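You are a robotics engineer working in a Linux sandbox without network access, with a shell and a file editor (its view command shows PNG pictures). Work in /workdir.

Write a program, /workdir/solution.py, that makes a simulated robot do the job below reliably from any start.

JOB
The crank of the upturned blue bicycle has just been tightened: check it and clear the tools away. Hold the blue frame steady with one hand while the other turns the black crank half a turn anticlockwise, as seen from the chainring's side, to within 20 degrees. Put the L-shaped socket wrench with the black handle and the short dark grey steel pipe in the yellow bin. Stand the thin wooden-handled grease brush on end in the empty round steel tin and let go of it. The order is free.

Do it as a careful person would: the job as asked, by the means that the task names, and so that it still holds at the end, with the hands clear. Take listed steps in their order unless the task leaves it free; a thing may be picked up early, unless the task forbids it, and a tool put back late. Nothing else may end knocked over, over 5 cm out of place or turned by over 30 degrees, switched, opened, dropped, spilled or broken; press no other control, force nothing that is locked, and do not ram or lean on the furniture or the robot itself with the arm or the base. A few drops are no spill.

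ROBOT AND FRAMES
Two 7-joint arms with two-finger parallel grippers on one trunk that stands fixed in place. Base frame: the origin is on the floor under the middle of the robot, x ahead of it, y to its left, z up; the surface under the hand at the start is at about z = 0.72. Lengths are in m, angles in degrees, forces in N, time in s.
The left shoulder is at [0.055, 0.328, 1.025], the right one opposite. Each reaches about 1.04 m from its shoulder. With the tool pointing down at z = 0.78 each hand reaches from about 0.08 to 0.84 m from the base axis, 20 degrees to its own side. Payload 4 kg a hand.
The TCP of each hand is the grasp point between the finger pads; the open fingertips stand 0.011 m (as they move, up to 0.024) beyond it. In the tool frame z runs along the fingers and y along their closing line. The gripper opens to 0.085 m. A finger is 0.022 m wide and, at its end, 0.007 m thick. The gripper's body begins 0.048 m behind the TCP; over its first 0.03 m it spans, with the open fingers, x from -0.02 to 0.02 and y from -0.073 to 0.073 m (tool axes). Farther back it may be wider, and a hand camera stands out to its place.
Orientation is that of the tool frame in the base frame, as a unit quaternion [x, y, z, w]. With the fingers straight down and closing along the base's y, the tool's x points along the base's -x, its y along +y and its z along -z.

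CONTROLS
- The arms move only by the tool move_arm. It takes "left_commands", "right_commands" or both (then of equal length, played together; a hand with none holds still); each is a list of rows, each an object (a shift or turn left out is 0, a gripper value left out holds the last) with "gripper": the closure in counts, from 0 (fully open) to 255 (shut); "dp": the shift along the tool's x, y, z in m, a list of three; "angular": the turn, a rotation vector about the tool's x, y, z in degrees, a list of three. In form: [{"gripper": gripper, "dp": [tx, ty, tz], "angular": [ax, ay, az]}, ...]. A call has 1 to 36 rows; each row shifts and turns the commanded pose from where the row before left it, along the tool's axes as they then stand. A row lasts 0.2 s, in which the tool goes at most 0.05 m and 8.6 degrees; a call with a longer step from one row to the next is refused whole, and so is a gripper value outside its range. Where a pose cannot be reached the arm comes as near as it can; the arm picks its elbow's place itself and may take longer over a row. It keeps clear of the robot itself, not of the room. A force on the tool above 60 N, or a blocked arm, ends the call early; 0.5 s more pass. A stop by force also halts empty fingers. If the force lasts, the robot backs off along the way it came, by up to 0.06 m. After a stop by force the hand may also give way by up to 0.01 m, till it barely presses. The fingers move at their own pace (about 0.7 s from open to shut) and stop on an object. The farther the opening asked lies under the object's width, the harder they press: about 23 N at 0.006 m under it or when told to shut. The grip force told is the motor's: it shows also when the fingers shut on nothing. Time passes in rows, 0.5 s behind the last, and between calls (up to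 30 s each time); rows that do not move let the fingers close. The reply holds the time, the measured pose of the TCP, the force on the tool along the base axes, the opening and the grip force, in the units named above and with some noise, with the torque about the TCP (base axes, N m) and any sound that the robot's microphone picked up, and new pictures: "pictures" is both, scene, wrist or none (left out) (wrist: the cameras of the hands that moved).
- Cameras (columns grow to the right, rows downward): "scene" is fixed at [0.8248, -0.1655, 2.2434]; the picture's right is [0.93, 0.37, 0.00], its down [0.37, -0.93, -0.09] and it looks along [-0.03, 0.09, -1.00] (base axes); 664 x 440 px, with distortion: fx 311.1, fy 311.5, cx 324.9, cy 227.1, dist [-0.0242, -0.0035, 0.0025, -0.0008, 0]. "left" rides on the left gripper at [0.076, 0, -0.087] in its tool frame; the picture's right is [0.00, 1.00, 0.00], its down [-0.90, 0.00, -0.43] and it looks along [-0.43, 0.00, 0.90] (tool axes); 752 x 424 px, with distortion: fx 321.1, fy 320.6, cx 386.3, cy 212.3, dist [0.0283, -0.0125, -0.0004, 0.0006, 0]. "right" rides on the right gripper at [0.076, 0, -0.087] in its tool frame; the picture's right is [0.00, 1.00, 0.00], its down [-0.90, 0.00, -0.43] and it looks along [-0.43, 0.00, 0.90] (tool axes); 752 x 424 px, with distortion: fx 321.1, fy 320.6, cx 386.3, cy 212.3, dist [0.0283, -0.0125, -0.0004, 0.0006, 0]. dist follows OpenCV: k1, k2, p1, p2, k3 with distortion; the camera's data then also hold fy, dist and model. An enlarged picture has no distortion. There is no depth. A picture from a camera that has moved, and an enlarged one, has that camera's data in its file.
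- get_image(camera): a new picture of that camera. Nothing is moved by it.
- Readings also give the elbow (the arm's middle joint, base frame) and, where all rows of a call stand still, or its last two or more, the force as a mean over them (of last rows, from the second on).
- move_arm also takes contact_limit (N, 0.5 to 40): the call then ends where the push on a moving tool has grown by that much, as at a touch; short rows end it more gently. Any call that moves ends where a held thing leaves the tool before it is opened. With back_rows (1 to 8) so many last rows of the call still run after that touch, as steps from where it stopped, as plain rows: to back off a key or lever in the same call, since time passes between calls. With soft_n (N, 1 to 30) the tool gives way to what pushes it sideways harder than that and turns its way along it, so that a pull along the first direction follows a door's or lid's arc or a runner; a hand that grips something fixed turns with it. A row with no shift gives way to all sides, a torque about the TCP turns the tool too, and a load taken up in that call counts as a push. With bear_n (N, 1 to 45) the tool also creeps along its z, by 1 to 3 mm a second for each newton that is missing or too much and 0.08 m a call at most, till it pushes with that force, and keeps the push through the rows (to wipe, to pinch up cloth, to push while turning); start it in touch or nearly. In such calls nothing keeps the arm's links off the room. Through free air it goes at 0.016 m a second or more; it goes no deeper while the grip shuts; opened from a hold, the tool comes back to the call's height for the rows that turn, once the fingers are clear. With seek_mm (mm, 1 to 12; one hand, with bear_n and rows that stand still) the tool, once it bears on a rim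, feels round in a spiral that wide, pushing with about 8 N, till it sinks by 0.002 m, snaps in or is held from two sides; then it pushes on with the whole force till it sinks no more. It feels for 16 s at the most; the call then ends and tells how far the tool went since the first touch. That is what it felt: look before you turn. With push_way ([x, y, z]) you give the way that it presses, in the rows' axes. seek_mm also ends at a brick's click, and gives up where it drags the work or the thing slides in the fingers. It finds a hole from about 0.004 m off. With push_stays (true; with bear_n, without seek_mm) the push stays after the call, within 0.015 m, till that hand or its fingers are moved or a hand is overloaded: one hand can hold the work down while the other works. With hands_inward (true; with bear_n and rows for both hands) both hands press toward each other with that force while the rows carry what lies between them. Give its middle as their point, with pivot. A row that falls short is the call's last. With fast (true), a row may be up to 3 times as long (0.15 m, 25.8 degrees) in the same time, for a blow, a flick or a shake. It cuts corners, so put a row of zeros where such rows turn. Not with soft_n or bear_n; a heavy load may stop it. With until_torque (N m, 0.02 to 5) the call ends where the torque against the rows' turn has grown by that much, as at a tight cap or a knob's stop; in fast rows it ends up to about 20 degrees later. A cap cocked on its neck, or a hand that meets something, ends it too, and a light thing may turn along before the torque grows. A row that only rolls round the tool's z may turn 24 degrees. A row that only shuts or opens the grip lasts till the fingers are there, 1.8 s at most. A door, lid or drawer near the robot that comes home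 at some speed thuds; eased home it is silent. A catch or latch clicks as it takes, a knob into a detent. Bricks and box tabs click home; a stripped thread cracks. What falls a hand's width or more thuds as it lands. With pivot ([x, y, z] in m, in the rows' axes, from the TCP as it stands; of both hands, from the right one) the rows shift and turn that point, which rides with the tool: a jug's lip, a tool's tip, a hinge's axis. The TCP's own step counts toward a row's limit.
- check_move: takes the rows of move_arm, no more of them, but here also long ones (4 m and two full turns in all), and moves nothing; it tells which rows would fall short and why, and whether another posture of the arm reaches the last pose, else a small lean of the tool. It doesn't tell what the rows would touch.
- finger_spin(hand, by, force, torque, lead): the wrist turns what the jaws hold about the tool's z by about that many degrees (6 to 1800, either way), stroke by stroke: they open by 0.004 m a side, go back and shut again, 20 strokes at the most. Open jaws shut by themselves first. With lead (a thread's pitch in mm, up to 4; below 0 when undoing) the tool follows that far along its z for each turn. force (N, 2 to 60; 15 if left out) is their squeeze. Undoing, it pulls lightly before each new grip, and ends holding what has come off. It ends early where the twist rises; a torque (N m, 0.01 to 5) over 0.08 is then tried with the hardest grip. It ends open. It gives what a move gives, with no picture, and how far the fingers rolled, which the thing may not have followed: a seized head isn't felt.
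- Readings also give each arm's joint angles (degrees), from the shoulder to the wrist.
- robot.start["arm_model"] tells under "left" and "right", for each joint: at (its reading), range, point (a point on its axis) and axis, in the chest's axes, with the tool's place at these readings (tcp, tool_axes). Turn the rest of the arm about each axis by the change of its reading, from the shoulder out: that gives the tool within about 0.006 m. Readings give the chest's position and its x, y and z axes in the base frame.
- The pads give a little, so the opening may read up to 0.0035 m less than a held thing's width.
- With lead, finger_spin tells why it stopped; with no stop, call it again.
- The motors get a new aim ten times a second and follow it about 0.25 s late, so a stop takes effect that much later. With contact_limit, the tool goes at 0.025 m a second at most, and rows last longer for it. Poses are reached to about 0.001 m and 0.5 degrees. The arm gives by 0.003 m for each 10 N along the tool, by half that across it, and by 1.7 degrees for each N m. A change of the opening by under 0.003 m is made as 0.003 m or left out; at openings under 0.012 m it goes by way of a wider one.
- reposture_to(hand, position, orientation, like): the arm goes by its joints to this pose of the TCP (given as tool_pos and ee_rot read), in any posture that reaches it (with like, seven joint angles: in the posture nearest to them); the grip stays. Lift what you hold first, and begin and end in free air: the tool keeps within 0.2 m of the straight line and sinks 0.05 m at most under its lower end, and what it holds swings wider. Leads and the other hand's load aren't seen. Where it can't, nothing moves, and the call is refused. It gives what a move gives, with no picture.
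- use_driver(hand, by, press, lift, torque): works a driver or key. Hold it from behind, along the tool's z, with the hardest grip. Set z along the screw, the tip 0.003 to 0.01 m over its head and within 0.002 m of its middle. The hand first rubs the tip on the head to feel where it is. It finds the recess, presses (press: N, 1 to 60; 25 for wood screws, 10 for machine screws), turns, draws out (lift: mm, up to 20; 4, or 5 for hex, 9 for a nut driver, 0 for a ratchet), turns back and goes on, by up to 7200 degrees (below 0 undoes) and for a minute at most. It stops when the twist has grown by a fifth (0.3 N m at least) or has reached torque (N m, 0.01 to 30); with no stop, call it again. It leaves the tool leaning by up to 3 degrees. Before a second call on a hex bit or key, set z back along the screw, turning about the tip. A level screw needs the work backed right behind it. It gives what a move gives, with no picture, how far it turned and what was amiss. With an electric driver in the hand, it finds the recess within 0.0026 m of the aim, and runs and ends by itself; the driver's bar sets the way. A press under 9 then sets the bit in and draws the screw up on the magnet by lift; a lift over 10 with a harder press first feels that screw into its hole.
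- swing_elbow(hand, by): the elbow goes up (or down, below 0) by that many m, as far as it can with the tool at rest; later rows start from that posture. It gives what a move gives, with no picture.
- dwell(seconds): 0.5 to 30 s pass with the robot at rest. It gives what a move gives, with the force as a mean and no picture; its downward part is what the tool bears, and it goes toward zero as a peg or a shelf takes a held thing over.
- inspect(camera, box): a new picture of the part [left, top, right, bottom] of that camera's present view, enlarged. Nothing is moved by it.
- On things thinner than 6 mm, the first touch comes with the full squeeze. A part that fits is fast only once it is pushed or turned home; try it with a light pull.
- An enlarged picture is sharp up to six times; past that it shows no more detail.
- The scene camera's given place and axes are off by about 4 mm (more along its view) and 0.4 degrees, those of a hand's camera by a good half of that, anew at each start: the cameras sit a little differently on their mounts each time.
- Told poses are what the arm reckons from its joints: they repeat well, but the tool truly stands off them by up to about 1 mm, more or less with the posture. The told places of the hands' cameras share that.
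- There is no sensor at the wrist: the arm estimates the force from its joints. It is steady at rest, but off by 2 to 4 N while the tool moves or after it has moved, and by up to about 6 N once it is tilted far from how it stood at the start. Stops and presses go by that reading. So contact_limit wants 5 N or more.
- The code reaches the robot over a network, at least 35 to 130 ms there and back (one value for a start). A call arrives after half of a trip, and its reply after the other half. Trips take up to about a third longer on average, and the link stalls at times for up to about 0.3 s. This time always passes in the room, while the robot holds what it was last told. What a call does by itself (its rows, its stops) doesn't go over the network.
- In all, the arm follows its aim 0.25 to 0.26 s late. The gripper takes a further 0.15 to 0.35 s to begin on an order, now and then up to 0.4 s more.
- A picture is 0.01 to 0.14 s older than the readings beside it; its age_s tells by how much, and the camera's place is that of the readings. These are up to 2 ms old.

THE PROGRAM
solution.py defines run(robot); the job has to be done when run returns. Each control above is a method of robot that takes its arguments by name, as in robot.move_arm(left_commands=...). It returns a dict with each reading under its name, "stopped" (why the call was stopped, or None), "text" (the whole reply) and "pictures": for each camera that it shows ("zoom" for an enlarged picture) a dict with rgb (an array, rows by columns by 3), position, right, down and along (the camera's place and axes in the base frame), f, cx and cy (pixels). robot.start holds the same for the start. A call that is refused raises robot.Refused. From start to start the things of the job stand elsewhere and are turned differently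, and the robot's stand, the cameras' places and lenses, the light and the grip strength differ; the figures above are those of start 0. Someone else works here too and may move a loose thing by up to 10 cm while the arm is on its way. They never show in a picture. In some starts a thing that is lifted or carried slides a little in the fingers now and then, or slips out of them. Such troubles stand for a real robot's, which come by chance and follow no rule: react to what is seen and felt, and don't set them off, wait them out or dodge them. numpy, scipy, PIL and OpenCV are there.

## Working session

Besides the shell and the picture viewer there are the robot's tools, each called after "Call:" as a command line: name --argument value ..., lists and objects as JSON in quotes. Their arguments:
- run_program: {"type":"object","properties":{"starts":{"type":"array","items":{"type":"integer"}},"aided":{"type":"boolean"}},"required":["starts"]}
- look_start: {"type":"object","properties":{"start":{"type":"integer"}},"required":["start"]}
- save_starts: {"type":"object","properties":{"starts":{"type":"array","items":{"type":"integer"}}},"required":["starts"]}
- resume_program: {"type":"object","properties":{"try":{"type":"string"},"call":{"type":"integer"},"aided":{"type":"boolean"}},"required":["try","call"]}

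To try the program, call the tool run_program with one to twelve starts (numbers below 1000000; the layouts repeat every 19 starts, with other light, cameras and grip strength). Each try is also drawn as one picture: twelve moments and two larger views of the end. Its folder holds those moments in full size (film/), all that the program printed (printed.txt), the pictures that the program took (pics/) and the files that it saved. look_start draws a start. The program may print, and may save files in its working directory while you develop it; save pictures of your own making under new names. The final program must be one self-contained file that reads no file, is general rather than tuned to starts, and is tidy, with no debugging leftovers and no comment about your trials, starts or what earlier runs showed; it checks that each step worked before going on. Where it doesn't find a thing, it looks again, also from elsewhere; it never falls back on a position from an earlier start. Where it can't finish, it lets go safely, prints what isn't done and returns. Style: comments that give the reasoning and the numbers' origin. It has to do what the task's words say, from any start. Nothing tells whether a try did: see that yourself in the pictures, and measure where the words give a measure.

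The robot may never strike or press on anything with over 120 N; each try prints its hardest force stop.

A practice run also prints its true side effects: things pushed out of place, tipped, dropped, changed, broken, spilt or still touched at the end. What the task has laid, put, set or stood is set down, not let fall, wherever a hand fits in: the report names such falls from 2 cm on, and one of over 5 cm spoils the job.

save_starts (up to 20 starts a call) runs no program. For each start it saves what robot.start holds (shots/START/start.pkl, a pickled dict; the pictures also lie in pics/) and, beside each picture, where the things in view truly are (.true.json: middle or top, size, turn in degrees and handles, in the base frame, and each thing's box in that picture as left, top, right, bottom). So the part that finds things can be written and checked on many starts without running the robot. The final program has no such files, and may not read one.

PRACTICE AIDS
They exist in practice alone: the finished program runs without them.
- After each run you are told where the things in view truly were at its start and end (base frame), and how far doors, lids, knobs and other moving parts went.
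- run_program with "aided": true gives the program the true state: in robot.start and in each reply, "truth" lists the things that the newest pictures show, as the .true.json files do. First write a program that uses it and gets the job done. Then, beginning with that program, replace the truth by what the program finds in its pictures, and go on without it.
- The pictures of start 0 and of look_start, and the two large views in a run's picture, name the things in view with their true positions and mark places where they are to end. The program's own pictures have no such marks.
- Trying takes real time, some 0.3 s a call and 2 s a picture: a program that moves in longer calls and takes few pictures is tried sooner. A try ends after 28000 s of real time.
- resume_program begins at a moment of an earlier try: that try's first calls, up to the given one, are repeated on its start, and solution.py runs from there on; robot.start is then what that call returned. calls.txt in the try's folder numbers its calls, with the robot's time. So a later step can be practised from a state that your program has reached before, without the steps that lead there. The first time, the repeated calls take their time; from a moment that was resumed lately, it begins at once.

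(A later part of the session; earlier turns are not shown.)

```bash
cd /workdir && ls dev runs && cat dev/p0_head.py dev/p1_shapes.py
```

```text
dev:
dv.py
e1.py
e2.py
e3.py
e4.py
fake.py
kin.py
mont.py
p0_head.py
p1_shapes.py
p2_arm.py
p4_job.py
shim.py
t_arm.py
truth_eyes.py
xlib.py

runs:
002_start0
003_start0
004_start0
005_start8
006_start8
import itertools

import cv2
import numpy as np
from scipy import ndimage, optimize
from scipy.spatial.transform import Rotation

FLOOR = 0.72            # the surface that everything stands on (given with the job)
X, Y, Z = np.eye(3)


class Trouble(Exception):
    """A step did not work out; the text says what was seen or felt."""


# ---------------------------------------------------------------- geometry
# Poses are 4 x 4 matrices, lengths are in m and angles in degrees.

def unit(v):
    return np.asarray(v, float) / np.linalg.norm(v, axis=-1, keepdims=True)


def shift(x=0.0, y=0.0, z=0.0):
    pose = np.eye(4)
    pose[:3, 3] = x, y, z
    return pose


def turn(axis, degrees):
    pose = np.eye(4)
    pose[:3, :3] = Rotation.from_rotvec(np.radians(degrees) * axis).as_matrix()
    return pose


def aimed(origin, z_axis, y_axis):
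    """The pose at origin with this z axis, and its y axis as near y_axis as can be."""
    z = unit(z_axis)
    x = unit(np.cross(y_axis, z))
    pose = shift(*origin)
    pose[:3, :3] = np.column_stack([x, np.cross(z, x), z])
    return pose


def placed(pose, points):
    """Points given in the frame(s) of pose, in the frame that pose is given in."""
    return np.asarray(points) @ np.swapaxes(pose[..., :3, :3], -1, -2) + pose[..., None, :3, 3]


def twist(a, b):
    """The rotation vector (degrees, in a's axes) that turns pose a into pose b."""
    return Rotation.from_matrix(a[:3, :3].T @ b[:3, :3]).as_rotvec(degrees=True)


def apart(a, b):
    """Distance and angle between two poses."""
    return np.linalg.norm(a[:3, 3] - b[:3, 3]), np.linalg.norm(twist(a, b))


def between(a, b, step, angle):
    """Evenly spaced poses after a up to b, at most step and angle apart."""
    distance, degrees = apart(a, b)
    count = max(1, int(np.ceil(max(distance / step, degrees / angle))))
    way, vector = b[:3, 3] - a[:3, 3], twist(a, b)
    return [shift(*way * k / count) @ a @ turn(vector, k / count) for k in range(1, count + 1)]


def heading(pose):
    """The compass direction of a pose's x axis."""
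    return np.degrees(np.arctan2(pose[1, 0], pose[0, 0]))


def wrapped(degrees):
    return (degrees + 180.0) % 360.0 - 180.0


inverse = np.linalg.inv


# ---------------------------------------------------------------- shapes
# The sizes below are those of the things themselves, read off enlarged pictures.
# Where each thing stands is always taken from the cameras.

class Solid:
    """A box with rounded edges; with half sizes of zero it is a rod or a ball."""

    def __init__(self, pose, half, radius=0.0):
        self.back, self.half, self.radius = inverse(pose), np.array(half), radius

    def distance(self, points):
        over = np.abs(points @ self.back[:3, :3].T + self.back[:3, 3]) - self.half
        return (np.linalg.norm(np.maximum(over, 0), axis=-1)
                + np.minimum(over.max(-1), 0) - self.radius)


def block(pose, low, high):
    low, high = np.array(low), np.array(high)
    return Solid(pose @ shift(*(low + high) / 2), (high - low) / 2)


def rod(pose, a, b, radius):
    """A round bar from a to b (in the frame of pose) with its ends rounded inward."""
    a, b = np.array(a, float), np.array(b, float)
    half = max(np.linalg.norm(b - a) / 2 - radius / 2, 0.0)
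    return Solid(pose @ aimed((a + b) / 2, b - a, np.eye(3)[np.abs(b - a).argmin()]),
                 (0, 0, half), radius)


def clearance(poses, balls, solids):
    """For each pose, the least gap between the balls (x, y, z, radius) on it and the solids."""
    centres = placed(np.asarray(poses), balls[:, :3])
    gaps = [solid.distance(centres) - balls[:, 3] for solid in solids]
    return np.min(gaps, axis=(0, -1)) if gaps else np.ones(centres.shape[:-2])


class Tool:
    """A long thing that lies on the floor, as round bars (from, to, radius) in its own frame.

    x runs along the first bar, which is the one to grip; holds are the places along it where
    the fingers may go, the best one first.
    """

    def __init__(self, name, bars, holds):
        self.name, self.bars, self.holds = name, bars, holds
        self.radius = bars[0][2]
        self.balls = np.array([
            [*point, radius] for a, b, radius in bars
            for point in np.linspace(a + radius / 2 * unit(np.subtract(b, a)),
                                     b - radius / 2 * unit(np.subtract(b, a)),
                                     2 + int(np.linalg.norm(np.subtract(b, a)) / 0.02))])

    def solids(self, pose):
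        return [rod(pose, *bar) for bar in self.bars]


# Handle, shaft, then head, shank and socket, which stand off sideways along +y. It balances
# near the handle's inner end.
WRENCH = Tool("socket wrench",
              [((-0.0975, 0, 0), (0.0165, 0, 0), 0.0105), ((0.0165, 0, 0), (0.0975, 0, 0), 0.0053),
               ((0.077, -0.0105, 0), (0.077, 0.0105, 0), 0.0105),
               ((0.077, 0.0105, 0), (0.077, 0.049, 0), 0.0065),
               ((0.077, 0.049, 0), (0.077, 0.08, 0), 0.0105)],
              holds=(0.002, -0.006, -0.014, -0.024, -0.036))
PIPE = Tool("steel pipe", [((-0.085, 0, 0), (0.085, 0, 0), 0.0125)],
            holds=(0.0, -0.01, 0.01, -0.02, 0.02, -0.03, 0.03))
# Wooden handle, ferrule and bristles. Held this far up, the fingers stay well over the tin's rim.
BRUSH = Tool("grease brush",
             [((-0.0835, 0, 0), (0.031, 0, 0), 0.0065), ((0.031, 0, 0), (0.056, 0, 0), 0.0085),
              ((0.056, 0, 0), (0.0835, 0, 0), 0.0085)],
             holds=(-0.035, -0.045, -0.025, -0.055))

# The bin's frame lies on the floor under its middle, with x toward its low, open front.
BIN, BIN_HALF, BIN_TOP, BIN_LIP, BIN_FLOOR = "yellow bin", (0.1175, 0.075), 0.125, 0.062, 0.003
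TIN, TIN_RADIUS, TIN_TOP, TIN_FLOOR = "steel tin", 0.042, 0.075, 0.002


def bin_solids(pose):
    """Side walls, their turned-in front edges, back wall, its ledge, and front lip."""
    (length, width), top = BIN_HALF, BIN_TOP
    return [block(pose, *corners) for corners in (
        ((-length, 0.071, 0), (length, width, top)), ((-length, -width, 0), (length, -0.071, top)),
        ((0.112, 0.061, 0), (length, width, top)), ((0.112, -width, 0), (length, -0.061, top)),
        ((-length, -width, 0), (-0.112, width, top)),
        ((-length, -width, 0.105), (-0.104, width, top)),
        ((0.111, -width, 0), (length, width, BIN_LIP)))]


def tin_solids(pose):
    return [Solid(pose @ shift(z=0.033), (0, 0, 0.033), TIN_RADIUS + 0.001)]


# The bicycle's frame has its origin in the middle of the crank's spindle, x toward the rear,
# z up and y away from the chainring's side.
BIKE, SPINDLE_HEIGHT = "blue frame", 0.563
DOWN_TUBE = ((-0.09, 0, -0.053), (-0.46, 0, -0.274), 0.024)
BLUE_TUBES = [
    DOWN_TUBE,
    ((-0.004, 0, -0.09), (-0.012, 0, -0.36), 0.016),                        # seat tube
    ((-0.47, 0, -0.25), (-0.485, 0, -0.37), 0.022),                         # head tube
    ((-0.46, 0, -0.345), (-0.26, 0, -0.33), 0.02),                          # top tube, which is bent
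    ((-0.26, 0, -0.33), (-0.02, 0, -0.27), 0.02),
    ((0.09, -0.04, -0.04), (0.31, -0.065, -0.135), 0.012),                  # chain stays
    ((0.09, 0.04, -0.04), (0.31, 0.065, -0.135), 0.012),
    ((0.02, -0.02, -0.275), (0.31, -0.065, -0.15), 0.008),                  # seat stays
    ((0.02, 0.02, -0.275), (0.31, 0.065, -0.15), 0.008)]
BIKE_PARTS = [
    ((-0.14, 0, -0.52), (0.13, 0, -0.52), 0.065),                           # saddle
    ((-0.012, 0, -0.36), (-0.02, 0, -0.52), 0.016),                         # seat post
    ((0.3, -0.08, -0.11), (0.46, -0.08, -0.11), 0.06),                      # derailleur
    ((-0.5, 0, -0.25), (-0.5, 0, 0.2), 0.1),                                # fork
    ((-0.48, -0.32, -0.52), (-0.48, 0.32, -0.52), 0.07)]                    # handlebar
CRANK_LENGTH, CRANK_OUT = 0.153, 0.072      # spindle to pedal eye; the arm's middle off the frame's
RING_RADIUS, RING_OUT = 0.081, 0.05


def bike_solids(pose):
    return [rod(pose, *bar) for bar in BLUE_TUBES + BIKE_PARTS]


# The robot's own plate, the columns of its arms and its mast.
ROBOT_STAND = [block(np.eye(4), (-0.11, -0.47, 0.0), (0.175, 0.47, 0.745))] + [
    rod(np.eye(4), (x, y, 0.7), (x, y, top), 0.065)
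    for x, y, top in ((0.06, 0.33, 1.1), (0.06, -0.33, 1.1), (-0.06, 0.0, 1.7))]


def fingertip(opening):
    """How far the fingertips stand beyond the TCP: they swing on links 0.057 m long, from
    0.024 m when nearly shut to 0.011 m when open."""
    return 0.024 - 0.057 + np.sqrt(0.057 ** 2 - (opening / 2 - 0.0052) ** 2)


def hand_balls(opening):
    """The hand as balls (x, y, z, radius) in the tool's frame."""
    half, tip = opening / 2, fingertip(opening)
    knuckle = 0.058 + 0.1 * half + 0.004 * (half / 0.0425) ** 2
    balls = [(0, 0, -0.075, 0.025), (0, 0, -0.125, 0.042), (-0.043, 0, -0.1, 0.022),
             (0.081, 0, -0.102, 0.021)]                                     # body and camera
    balls += [(0, 0, z, 0.047) for z in (-0.17, -0.22, -0.27, -0.31)]       # wrist
    for y in (-1, 1):
        balls += [(0.055, 0.028 * y, -0.155, 0.025), (0, 0.02 * y, -0.085, 0.022),
                  (0, y * (half + 0.016), tip - 0.051, 0.013),
                  (0, y * (half + 0.014 + knuckle) / 2, tip - 0.074, 0.011)]
        for x in (-1, 1):
            balls += [(0.0075 * x, y * (half + 0.0035), tip - 0.0035, 0.0035),
                      (0.008 * x, y * knuckle, tip - 0.097, 0.007)]
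            balls += [(0.005 * x, y * (half + 0.0065), tip - back, 0.0065)
                      for back in (0.013, 0.024, 0.035)]
    return np.array(balls)
```

```bash
cd /workdir && cat dev/p2_arm.py dev/truth_eyes.py dev/shim.py
```

```text
# ---------------------------------------------------------------- arms

class Chain:
    """The kinematics of one arm, for whole batches of postures (joint angles in radians)."""

    # First guesses: elbow up or swung to either side, wrist bent either way, hand at three rolls.
    SEEDS = np.radians([(15 + swing, 35, swing, 85, 0, bend, roll) for swing in (0, -55, 55)
                        for bend in (55, -45) for roll in (0, -110, 110)])

    def __init__(self, start, side):
        model = start["arm_model"][side]
        chest = shift(*start["chest position"])
        chest[:3, :3] = np.transpose(start["chest axes"])
        self.zero = np.radians(model["at"])
        self.low, self.high = np.radians(model["range"]).T
        self.points = placed(chest, model["point"])
        self.axes = unit(np.array(model["axis"]) @ chest[:3, :3].T)
        self.tool = chest @ aimed(model["tcp"], model["tool_axes"][2], model["tool_axes"][1])
        self.skew = np.array([np.cross(np.eye(3), axis) for axis in self.axes])

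    def forward(self, q):
        """The tool's poses, and a point on each joint's axis with that axis."""
        rot, offset = np.tile(np.eye(3), (len(q), 1, 1)), np.zeros((len(q), 3))
        points, axes = np.empty((2, len(q), 7, 3))
        for j, skew in enumerate(self.skew):
            points[:, j], axes[:, j] = rot @ self.points[j] + offset, rot @ self.axes[j]
            angle = (q[:, j] - self.zero[j])[:, None, None]
            rot = rot @ (np.eye(3) + np.sin(angle) * skew + (1 - np.cos(angle)) * (skew @ skew))
            offset = points[:, j] - rot @ self.points[j]
        motion = np.tile(np.eye(4), (len(q), 1, 1))
        motion[:, :3, :3], motion[:, :3, 3] = rot, offset
        return motion @ self.tool, points, axes

    def solve(self, goals, q, rounds=20):
        """Damped least squares from q to the goals: the postures, and which of them got there."""
        lever = 0.3                     # m for each radian: about the hand's length
        for _ in range(rounds):
            tool, points, axes = self.forward(q)
            swing = Rotation.from_matrix(goals[..., :3, :3] @ tool[:, :3, :3].transpose(0, 2, 1))
            error = np.hstack([goals[..., :3, 3] - tool[:, :3, 3], lever * swing.as_rotvec()])
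            rates = np.concatenate([np.cross(axes, tool[:, None, :3, 3] - points), lever * axes], 2)
            normal = rates.transpose(0, 2, 1) @ rates + 1e-4 * np.eye(6)
            step = (rates @ np.linalg.solve(normal, error[..., None]))[..., 0]
            step *= 0.5 / np.maximum(np.abs(step).max(1, keepdims=True), 0.5)
            q = np.clip(q + step, self.low + 0.15, self.high - 0.15)    # 9 degrees of reserve
        return q, np.linalg.norm(error, axis=1) < 1e-3

    def strain(self, q):
        """How awkward postures are: 0 is easy; about 1 is a joint at its limit or a straight wrist,
        which cannot turn every way. An elbow that sinks toward the floor's things is ruled out."""
        room = np.degrees(np.minimum(q - self.low, self.high - q))
        elbow = self.forward(q)[1][:, 3, 2]
        straight_wrist = np.clip(1 - np.degrees(np.abs(q[:, 5])) / 30, 0, 1)
        return (1.5 * (np.clip(1 - room / 45, 0, 1) ** 2).sum(1) + 1.5 * straight_wrist ** 2
                + 0.1 * (q[:, [2, 4]] ** 2).sum(1) + np.where(elbow < FLOOR + 0.28, np.inf, 0))

    def postures(self, paths):
        """For paths of equally many poses, each pose near the one before it: the posture to begin
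        each path with, and the worst strain along it (infinite if it is out of reach)."""
        paths = np.asarray(paths)
        goals = np.repeat(paths, len(self.SEEDS), axis=0)
        first, reached = self.solve(goals[:, 0], np.tile(self.SEEDS, (len(paths), 1)))
        q, worst = first, self.strain(first)
        for k in range(1, paths.shape[1]):
            before = q
            q, there = self.solve(goals[:, k], q, 7)
            reached &= there & (np.abs(q - before).max(1) < 1.0)    # no flip of the wrist
            worst = np.maximum(worst, self.strain(q))
        worst = np.where(reached, worst, np.inf).reshape(len(paths), -1)
        best = worst.argmin(1)
        return first.reshape(len(paths), -1, 7)[np.arange(len(paths)), best], worst.min(1)


class Lost(Trouble):
    """What the hand held has left its fingers."""


class Arm:
    """One arm with its gripper, moved by poses in the base frame."""

    OPEN = 0.085

    def __init__(self, robot, side):
        self.robot, self.side = robot, side
        self.outward = 1 if side == "left" else -1
        self.chain = Chain(robot.start, side)
        self.held = None                # the tool in the fingers, if any
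        self.reading = robot.start
        self.aim = self.pose            # rows count from the pose last commanded

    @property
    def pose(self):
        pose = shift(*self.reading[self.side + "_tool_pos"])
        pose[:3, :3] = Rotation.from_quat(self.reading[self.side + "_ee_rot"]).as_matrix()
        return pose

    @property
    def joints(self):
        return np.radians(self.reading[self.side + "_joint angles"])

    @property
    def opening(self):
        return self.reading[self.side + "_opening"]

    @property
    def force(self):
        return np.array(self.reading[self.side + "_force"])

    def at(self, pose, distance=0.004, angle=2.0):
        off, turned = apart(self.pose, pose)
        return off < distance and turned < angle

    def _note(self, reading, aim):
        """Keep the aim while the arm is on it; after a stop, or where the arm gave way, it goes on
        from where it stands."""
        self.reading = reading
        self.aim = aim if not reading["stopped"] and self.at(aim, 0.0015, 0.8) else self.pose

    def move(self, way, step=0.04, angle=7.5, **options):
        """Go in straight lines through the poses of way. Returns why it stopped early, or None."""
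        poses = [self.aim]
        for goal in way:
            poses += between(poses[-1], goal, step, angle)
        for first in range(0, len(poses) - 1, 36):                  # 36 rows to a call
            part = poses[first:first + 37]
            rows = [{"dp": (inverse(a) @ b)[:3, 3].tolist(), "angular": twist(a, b).tolist()}
                    for a, b in zip(part, part[1:])]
            self._note(self.robot.move_arm(**{self.side + "_commands": rows}, **options), part[-1])
            if self.held and self.opening < self.held.radius:
                name, self.held = self.held.name, None
                raise Lost(f"the {name} left the fingers")
            if self.reading["stopped"]:
                return self.reading["stopped"]
        return None

    def go(self, way, **options):
        """Move where nothing should be met, and make sure of arriving."""
        stopped = self.move(way, **options)
        if not stopped and not self.at(way[-1], 0.0015, 0.8):
            stopped = self.move(way[-1:], **options)
        if stopped or not self.at(way[-1]):
            raise Trouble(f"the {self.side} hand did not get to its place ({stopped or 'out of reach'})")

    def grip(self, opening):
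        """Set the opening (0.335 mm to a count); 0 presses with the whole force."""
        counts = int(np.clip(round(255 - opening / 0.000335), 0, 255))
        rows = [{"gripper": counts}]
        self._note(self.robot.move_arm(**{self.side + "_commands": rows}), self.aim)

    def reposture(self, pose, q):
        """Go to pose by the joints, into posture q. Returns whether the robot found a way."""
        try:
            self._note(self.robot.reposture_to(
                hand=self.side, position=pose[:3, 3].tolist(), like=np.degrees(q).tolist(),
                orientation=Rotation.from_matrix(pose[:3, :3]).as_quat().tolist()), pose)
        except self.robot.Refused:
            return False
        return self.at(pose)

    def travel(self, goal, q=None, level=None, step=0.04):
        """Cross free air to goal, no lower than level, and arrive in the posture q.

        The TCP goes straight, but the hand turns as it would if all joints ran evenly to q: that
        picks the way round that keeps the last joint off its limit.
        """
        if q is None:
            (q,), (strain,) = self.chain.postures([[goal]])
            if np.isinf(strain):
                raise Trouble(f"a place is out of the {self.side} arm's reach")
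        level = level or (CRUISE if self.held else CRUISE + 0.04)
        start, end = (shift(z=max(level - pose[2, 3], 0)) @ pose for pose in (self.aim, goal))
        if start[2, 3] > self.aim[2, 3] + 0.002:
            self.go([start], step=step)
        change = np.degrees(np.abs(q - self.joints).max())
        count = 1 + int(change / (25 if self.held else 60))
        postures = np.linspace(self.joints, q, count + 1)[1:]
        way = self.chain.forward(postures)[0]
        way[:, :3, 3] = np.linspace(start[:3, 3], end[:3, 3], count + 1)[1:]
        way[-1] = end
        postures = self.chain.solve(way, postures)[0]
        if self.held or change < 45:
            # Rows are smooth, but the robot places the elbow itself; where that has strayed far
            # from the plan, it is put right at the end.
            stopped = self.move(way, step)
            if stopped:
                raise Trouble(f"the {self.side} hand was stopped on its way ({stopped})")
            if not self.at(end, 0.02, 5) or np.degrees(np.abs(self.joints - postures[-1]).max()) > 50:
                self.reposture(end, postures[-1])
        else:
            # Hops by the joints, short enough to stay near the straight line.
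            for pose, posture in zip(way, postures):
                self.reposture(pose, posture)
        if not self.at(goal, 0.001, 0.5):
            self.go([goal], step=step)

class Eyes:
    def __init__(s,robot): s.r=robot
    def truth(s): return {t['name']:t for t in s.r.get_image(camera='scene')['truth']}
    def bike(s):
        t=s.truth()['crank']; return shift(*t['pivot'])@turn(Z,-80),26+t['now']
    def update(s,w):
        t=s.truth()
        def P(n,z): return shift(*t[n]['centre'][:2],z)@turn(Z,t[n]['yaw'])
        if 'socket wrench' in t: w[WRENCH]=P('socket wrench',FLOOR+0.0105)@turn(Z,180)@shift(0,-0.0345)
        if 'steel pipe' in t: w[PIPE]=P('steel pipe',FLOOR+0.0125)
        if 'grease brush' in t: w[BRUSH]=P('grease brush',FLOOR+0.007)
        if 'spares bin' in t: w[BIN]=P('spares bin',FLOOR)@turn(Z,-90)
        if 'open tin' in t: w[TIN]=P('open tin',FLOOR)
    def clutter(s,spots,tool): return 30*np.maximum(placed(spots,tool.balls[:,:3])[...,0].max(1)-0.55,0)
    def dbg(s,thing,arm=None):
        r=s.r.get_image(camera=arm.side if arm else 'scene'); t={x['name']:x for x in r['truth']}
        L=s.r.last
        if thing==BIKE: print('  crank',t['crank']['now'],t['crank']['pivot'],'F',L['left_force'],L['right_force'],'M',L['right_moment']); return
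        x=t.get(thing.name)
        if x and arm: print('  ',thing.name,x['centre'],x['yaw'],x['tilt'],x['foot_top_z'],'in hand',(placed(inverse(arm.pose),[x['centre']])[0]*1000).round(1))
        else: print('  ',thing.name,x)
class Wrap:
    def __init__(s,r): s.r=r; s.start=r.start; s.Refused=r.Refused; s.n=0; s.last=r.start
    def __getattr__(s,name):
        def f(**kw):
            try: L=getattr(s.r,name)(**kw)
            except s.r.Refused as e:
                print('   #refused',name,e); raise
            s.n+=1
            if 'time_s' in L and 'left_tool_pos' in L:
                s.last=L
                h=kw.get('hand') or ('left' if 'left_commands' in kw else 'right')
                rows=kw.get(h+'_commands',[])
                print('   #%d t=%.0f %s %s n=%d%s'%(s.n,L['time_s'],name[:4],h[0],len(rows),' cl' if 'contact_limit' in kw else ''),L[h+'_tool_pos'],'q',' '.join('%d'%round(a) for a in L[h+'_joint angles']),'F',L[h+'_force'],'o',L[h+'_opening'],L['stopped'] or '',*[(k,L[k]) for k in L if 'sound' in k or 'short' in k or 'hear' in k])
            return L
        return f
def wrap(r): return Wrap(r)
```

```bash
cd /workdir && cat dev/p4_job.py
```

```text
# ---------------------------------------------------------------- the job

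CRUISE = FLOOR + 0.185      # a TCP this high keeps fingers and load 0.03 m over the bin's rim
DOWN = turn(X, 180)         # fingers down, with the hand's camera on the +x side
PLAY = 0.012                # how much wider than a tool the fingers open round it
TOUCH = 6.0                 # N: the lightest contact that stands out of the force reading's drift


def lifted(pose, height):
    """Pose, raised to a TCP height."""
    return shift(z=height - pose[2, 3]) @ pose


class Job:
    def __init__(self, robot):
        self.left, self.right = self.arms = Arm(robot, "left"), Arm(robot, "right")
        self.eyes = Eyes(robot)
        self.where = {}             # the pose at which each thing was last seen

    # ------------------------------------------------------------ common

    def solids(self, *but):
        """Everything known to be in the way, except the things named."""
        shapes = {BIKE: bike_solids, BIN: bin_solids, TIN: tin_solids,
                  WRENCH: WRENCH.solids, PIPE: PIPE.solids, BRUSH: BRUSH.solids}
        return ROBOT_STAND + [solid for thing, pose in self.where.items() if thing not in but
                                for solid in shapes[thing](pose)]

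    @staticmethod
    def easiest(arm, paths, costs, batch=24):
        """The path with the least cost and strain together, as (index, first posture, that sum),
        or None. Paths are tried cheapest first, until no further one can win."""
        order = [k for k in np.argsort(costs) if np.isfinite(costs[k])]
        best = None
        for first in range(0, len(order), batch):
            part = order[first:first + batch]
            if best and costs[part[0]] >= best[2]:
                break
            postures, strains = arm.chain.postures([paths[k] for k in part])
            sums = strains + [costs[k] for k in part]
            k = sums.argmin()
            if sums[k] < (best[2] if best else np.inf):
                best = part[k], postures[k], sums[k]
        return best

    @staticmethod
    def rest_pose(arm):
        """Out at the arm's own side, where it is in the way of nothing."""
        return shift(0.33, 0.55 * arm.outward, FLOOR + 0.42) @ DOWN

    def rest(self, arm):
        if not arm.at(self.rest_pose(arm), 0.02, 10):
            arm.travel(self.rest_pose(arm))

    def make_room(self, arm):
        self.rest(self.left if arm is self.right else self.right)

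    def unfold(self):
        """Turn each hand's camera outward, which brings all joints near the middle of their range."""
        for arm in self.arms:
            goal = shift(*arm.pose[:3, 3]) @ DOWN
            if not arm.reposture(goal, arm.chain.postures([[goal]])[0][0]):
                arm.travel(goal)

    # ------------------------------------------------------------ crank

    def hold_frame(self):
        """Grip the down tube with the left hand, far enough from the spindle to leave the other
        hand its circle. Returns the pose to withdraw to."""
        arm, (a, b, radius) = self.left, DOWN_TUBE
        along = unit(np.subtract(b, a))
        grips = [self.where[BIKE] @ aimed(a + 0.2 * along, Y, way * np.cross(along, Y))
                 for way in (1, -1)]
        paths = [[grip @ shift(z=-back) for back in (0.22, 0.15, 0.07, 0.0)] for grip in grips]
        choice = self.easiest(arm, paths, [0, 0])
        if not choice:
            raise Trouble("the frame is out of reach")
        path = paths[choice[0]]
        arm.grip(arm.OPEN)
        arm.travel(path[0], choice[1])
        arm.go(path[1:3])
        arm.go(path[3:], contact_limit=10)
        arm.grip(0)
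        if abs(arm.opening - 2 * radius) > 0.012:
            raise Trouble(f"the fingers met {arm.opening:.3f} m, which is not the down tube")
        return path[0]

    def swing_crank(self, begin, end):
        """Take the crank arm with the right hand and carry it from one angle to another."""
        arm, bike = self.right, self.where[BIKE]
        # The fingers go just outside the chainring. Leaning outward by 18 degrees, the hand has
        # its wrist on the spindle's axis, so the arm stays nearly still while the hand rolls.
        lean = np.radians(18)
        grips = [aimed((RING_RADIUS + 0.027, -CRANK_OUT, 0), np.cos(lean) * Y + np.sin(lean) * X, way * Z)
                 for way in (1, -1)]
        angles = np.linspace(begin, end, 2 + int(abs(end - begin) / 12))
        back = -bike[:3, 1]
        paths = []
        for grip in grips:
            arc = [bike @ turn(Y, -angle) @ grip for angle in angles]
            paths.append([shift(*0.16 * back) @ arc[0], shift(*0.1 * back) @ arc[0],
                          arc[0] @ shift(z=-0.05), *arc,
                          arc[-1] @ shift(z=-0.05), shift(*0.1 * back) @ arc[-1]])
        choice = self.easiest(arm, paths, [0, 0])
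        if not choice:
            raise Trouble("the crank's circle is out of reach")
        path = paths[choice[0]]
        arm.grip(0.05)
        arm.travel(path[0], choice[1])
        arm.go(path[1:3])
        arm.go(path[3:4], contact_limit=10)
        arm.grip(0)
        if not 0.012 < arm.opening < 0.028:
            raise Trouble(f"the fingers met {arm.opening:.3f} m, which is not the crank arm")
        arc = path[4:-2]
        for first in range(0, len(arc), 3):
            arm.move(arc[first:first + 3], angle=4.1)
            self.eyes.dbg(BIKE)
        arm.grip(0.05)
        arm.go(path[-2:])

    def turn_crank(self):
        self.where[BIKE], begin = self.eyes.bike()
        away = self.hold_frame()
        self.swing_crank(begin, begin + 180)
        self.left.grip(self.left.OPEN)
        self.left.go([away])

    # ------------------------------------------------------------ taking a tool

    def grasps(self, tool):
        """The ways to take a lying tool, as (tool poses, their costs)."""
        lying = self.where[tool]
        level = shift(*lying[:3, 3]) @ turn(Z, heading(lying))
        opening = 2 * tool.radius + PLAY
        tips = [(x, y * (opening / 2 + 0.0075), fingertip(opening - PLAY / 2))
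                for x in (-0.011, 0.011) for y in (-1, 1)]
        if tool is BRUSH:
            # Leaning toward the handle's end, the hand still points well down once the brush
            # is upright.
            leans = [(0, 30, 0.0), (0, 22, 0.2), (0, 12, 0.5), (0, 0, 0.8),
                     (180, -22, 0.6), (180, -10, 0.8)]
        else:
            # Leaning away from its camera, the hand is narrow enough for the bin either way round.
            leans = [(flip, pitch, abs(pitch - 10) / 40) for flip in (0, 180)
                     for pitch in (0, 10, 18, 26, 34)]
        # The wrench goes in with the hand leaning over its socket, so it is taken that way.
        rolls = (-8 * np.sign(lying[2, 2]), 0) if tool is WRENCH else (0,)
        poses, costs = [], []
        for hold, roll, (flip, pitch, cost), aside in itertools.product(
                tool.holds, rolls, leans, (0, -0.003, 0.003)):
            pose = (level @ shift(hold, aside) @ turn(X, roll) @ turn(Z, flip) @ turn(Y, -pitch)
                    @ DOWN)
            # As deep as can be: the lowest corner of a fingertip ends 1.5 mm over the floor.
            sink = (placed(pose, tips)[:, 2].min() - FLOOR - 0.0015) / -pose[2, 2]
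            poses.append(pose @ shift(z=sink))
            costs.append(cost + 20 * abs(hold - tool.holds[0]) + 60 * abs(aside)
                         + 0.03 * abs(roll - rolls[0]))
        poses = np.array(poses)
        gaps = np.min([clearance(poses @ shift(z=-back), hand_balls(opening), self.solids(tool))
                       for back in (0, 0.03, 0.08)], axis=0)
        # A gap under 5 mm costs; a finger that grazes a round neighbour only rolls it aside.
        costs = costs + 150 * np.maximum(0.005 - gaps, 0)
        return poses, np.where(gaps > -0.004, costs, np.inf)

    @staticmethod
    def approach(grasp):
        """From over a grasp down into it; the last stretch runs along the fingers."""
        near = grasp @ shift(z=-0.045)
        return [lifted(grasp @ shift(z=-0.1), CRUISE), near, grasp]

    def plan_take(self, tool, arms, destination):
        """The best (arm, grasp, posture) for which destination(arm, tool, hold) has a place."""
        poses, costs = self.grasps(tool)
        best, least = None, np.inf
        for arm in arms:
            order = [k for k in np.argsort(costs)[:120] if np.isfinite(costs[k])]
            if not order:
                break
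            postures, strains = arm.chain.postures([self.approach(poses[k]) for k in order])
            sums = costs[order] + strains
            tried = []
            for n in np.argsort(sums):
                grasp = poses[order[n]]
                if sums[n] >= least:
                    break
                # Grasps that are turned alike have the same places open to them.
                if any(apart(grasp, other)[1] < 3 for other in tried):
                    continue
                tried.append(grasp)
                place = destination(arm, tool, inverse(grasp) @ self.where[tool])
                if place and sums[n] + place[2] < least:
                    best, least = (arm, grasp, postures[n]), sums[n] + place[2]
        return best

    def take(self, tool, arm, grasp, posture):
        """Grip the tool and lift it. Returns its pose in the hand."""
        self.make_room(arm)
        over, near, grasp = self.approach(grasp)
        arm.grip(2 * tool.radius + PLAY)
        arm.travel(over, posture)
        self.eyes.dbg(tool, arm)
        arm.go([near])
        self.eyes.dbg(tool, arm)
        arm.move([grasp], contact_limit=TOUCH)
        arm.grip(0)
        if abs(arm.opening - 2 * tool.radius) > 0.005:
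            raise Trouble(f"the fingers met {arm.opening:.3f} m, which is not the {tool.name}")
        hold = inverse(arm.pose) @ self.where.pop(tool)
        hold[1, 3] = 0              # closing has drawn it to the middle
        arm.held = tool
        arm.go([shift(z=0.04) @ arm.aim], step=0.012)
        self.eyes.dbg(tool, arm)
        return hold

    def let_go(self, arm, tool, hold):
        arm.held = None
        self.where[tool] = arm.pose @ hold
        arm.grip(2 * tool.radius + 0.007)

    # ------------------------------------------------------------ bin

    @staticmethod
    def load_balls(tool, hold):
        return np.column_stack([placed(hold, tool.balls[:, :3]), tool.balls[:, 3]])

    def place_in_bin(self, arm, tool, hold):
        """Where the hand can lay the tool on the bin's floor: (path, posture, cost) or None."""
        box, load = self.where[BIN], self.load_balls(tool, hold)
        hand = hand_balls(2 * tool.radius + 0.007)
        # Turn the hand so that the tool lies along x, with the roll that it was taken with.
        flat = turn(Y, 0) @ inverse(hold)
        upright = turn(X, 180) if flat[2, 2] > 0 else np.eye(4)
        poses, costs = [], []
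        for way, roll, along in itertools.product(
                (0, 180), range(-24, 25, 4), np.arange(-0.02, 0.025, 0.004)):
            pose = turn(Z, way) @ turn(X, roll) @ upright @ flat
            # The knuckles are the widest part, so they go in the middle.
            knuckles = placed(pose, [(0, 0, -0.073)])[0]
            lying = placed(pose, load[:, :3])
            pose = shift(along, -knuckles[1], BIN_FLOOR - (lying[:, 2] - load[:, 3]).min()) @ pose
            poses.append(box @ pose)
            costs.append(60 * ((pose @ hold)[2, 3] - BIN_FLOOR - tool.radius) + abs(roll) / 100)
        poses = np.array(poses)
        balls = np.vstack([hand, load])
        walls = np.min([clearance(shift(z=up) @ poses, balls, bin_solids(box))
                        for up in np.arange(0, 0.13, 0.02)], axis=0)
        # The pipe has to cross the wrench's socket, but should miss its handle.
        inside = [solid for other in (WRENCH, PIPE) if other in self.where
                  for solid in other.solids(self.where[other])[:2]]
        contents = clearance(poses, balls, inside)
        costs = (costs + 200 * np.maximum(0.008 - walls, 0) + 20 * np.maximum(0.03 - walls, 0)
                 + 100 * np.maximum(0.006 - contents, 0))
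        costs[(walls < 0.002) | (clearance(poses, hand, self.solids(BIN, WRENCH, PIPE)) < 0.01)] = np.inf
        paths = [[lifted(pose, CRUISE), shift(z=0.07) @ pose, pose] for pose in poses]
        choice = self.easiest(arm, paths, costs)
        return choice and (paths[choice[0]], *choice[1:])

    def lay_in_bin(self, arm, tool, hold):
        path, posture, _ = self.place_in_bin(arm, tool, hold)
        arm.travel(path[0], posture, step=0.03)
        self.eyes.dbg(tool, arm)
        arm.move([shift(z=-0.003) @ path[-1]], contact_limit=TOUCH)
        print("  left above plan", arm.pose[2, 3] - path[-1][2, 3])
        self.eyes.dbg(tool, arm)
        self.let_go(arm, tool, hold)
        arm.go([path[0]], step=0.02)
        self.eyes.dbg(tool, arm)

    # ------------------------------------------------------------ passing a tool across

    def place_on_floor(self, arm, tool, hold):
        """A free spot that both hands reach, to pass the tool on: (path, posture, cost) or None."""
        flat = inverse(hold)
        upright = turn(X, 180) if flat[2, 2] > 0 else np.eye(4)
        spots = np.array([shift(x, y, FLOOR + tool.radius) @ turn(Z, yaw) @ upright
                          for x in np.arange(0.36, 0.57, 0.025) for y in np.arange(-0.15, 0.151, 0.025)
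                          for yaw in range(0, 360, 30)])
        poses = spots @ flat
        solids = self.solids(tool)
        gaps = np.minimum(clearance(spots, tool.balls, solids),
                          clearance(poses, hand_balls(0.04), solids))
        costs = (30 * np.maximum(0.06 - gaps, 0) + 2 * np.abs(spots[:, 1, 3])
                 + self.eyes.clutter(spots, tool))
        costs[gaps < 0.02] = np.inf
        paths = [[lifted(pose, CRUISE), pose] for pose in poses]
        choice = self.easiest(arm, paths, costs)
        return choice and (paths[choice[0]], *choice[1:])

    def lay_on_floor(self, arm, tool, hold):
        path, posture, _ = self.place_on_floor(arm, tool, hold)
        arm.travel(path[0], posture, step=0.03)
        arm.go([shift(z=0.03) @ path[-1]], step=0.025)
        arm.move([shift(z=-0.003) @ path[-1]], contact_limit=TOUCH)
        self.let_go(arm, tool, hold)
        arm.go([arm.aim @ shift(z=-0.045), path[0]], step=0.02)

    def put_in_bin(self, tool):
        for _ in range(3):
            self.eyes.update(self.where)
            plan = self.plan_take(tool, self.arms, self.place_in_bin)
            if plan:
                return self.lay_in_bin(plan[0], tool, self.take(tool, *plan))
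            plan = self.plan_take(tool, self.arms, self.place_on_floor)
            self.lay_on_floor(plan[0], tool, self.take(tool, *plan))

    # ------------------------------------------------------------ tin

    def place_in_tin(self, arm, tool, hold):
        """Where the hand can stand the brush in the tin: (path, posture, cost) or None."""
        # Bristles down, it leans on the rim by 13 degrees: enough not to topple the other way,
        # too little for its foot to slide (that takes a friction of 0.25). It leans away from
        # the hand, which then points down more steeply.
        lean = 13
        foot = TIN_RADIUS - 0.003 - tool.radius - TIN_TOP * np.tan(np.radians(lean))
        flat = inverse(hold)
        upright = turn(X, 180) if flat[2, 2] > 0 else np.eye(4)
        standing = (shift(-foot, 0, TIN_FLOOR + 0.001) @ turn(Y, 90 - lean) @ turn(X, 180)
                    @ shift(-tool.bars[-1][1][0]) @ upright)
        standing = shift(foot, 0, TIN_FLOOR + 0.001) @ turn(Y, 90 + lean) @ turn(X, 0) @ shift(-tool.bars[-1][1][0]) @ upright
        if (standing @ flat)[0, 2] < 0:
            standing = standing @ turn(X, 180)
        poses = np.array([self.where[TIN] @ turn(Z, yaw) @ standing @ flat for yaw in range(0, 360, 15)])
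        gaps = clearance(poses, hand_balls(0.04), self.solids(TIN, tool))
        costs = np.where(gaps > 0.015, 20 * np.maximum(0.05 - gaps, 0), np.inf)
        paths = []
        for pose, yaw in zip(poses, range(0, 360, 15)):
            # It goes down through the middle of the tin and only then over to the rim.
            middle = shift(*-0.02 * (self.where[TIN] @ turn(Z, yaw))[:3, 0]) @ pose
            paths.append([shift(z=0.11) @ middle, shift(z=0.02) @ middle, shift(z=0.008) @ pose, pose,
                          pose @ shift(z=-0.08)])
        choice = self.easiest(arm, paths, costs)
        return choice and (paths[choice[0]], *choice[1:])

    def stand_brush(self):
        self.eyes.update(self.where)
        arm, grasp, posture = self.plan_take(BRUSH, self.arms, self.place_in_tin)
        hold = self.take(BRUSH, arm, grasp, posture)
        path, posture, _ = self.place_in_tin(arm, BRUSH, hold)
        arm.travel(path[0], posture, level=FLOOR + 0.28, step=0.03)
        self.eyes.dbg(BRUSH, arm)
        arm.move(path[1:4], contact_limit=TOUCH)
        self.eyes.dbg(BRUSH, arm)
        self.let_go(arm, BRUSH, hold)
        arm.grip(0.05)
        arm.go([path[4]], step=0.02)
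        self.eyes.dbg(BRUSH, arm)
        arm.go([shift(z=0.1) @ arm.aim])


def run(robot):
    robot = wrap(robot)
    job = Job(robot)
    job.unfold()
    job.turn_crank()
    job.rest(job.left)
    job.put_in_bin(WRENCH)
    job.put_in_bin(PIPE)
    job.stand_brush()
    for arm in job.arms:
        job.rest(arm)
    job.eyes.dbg(BRUSH)
```

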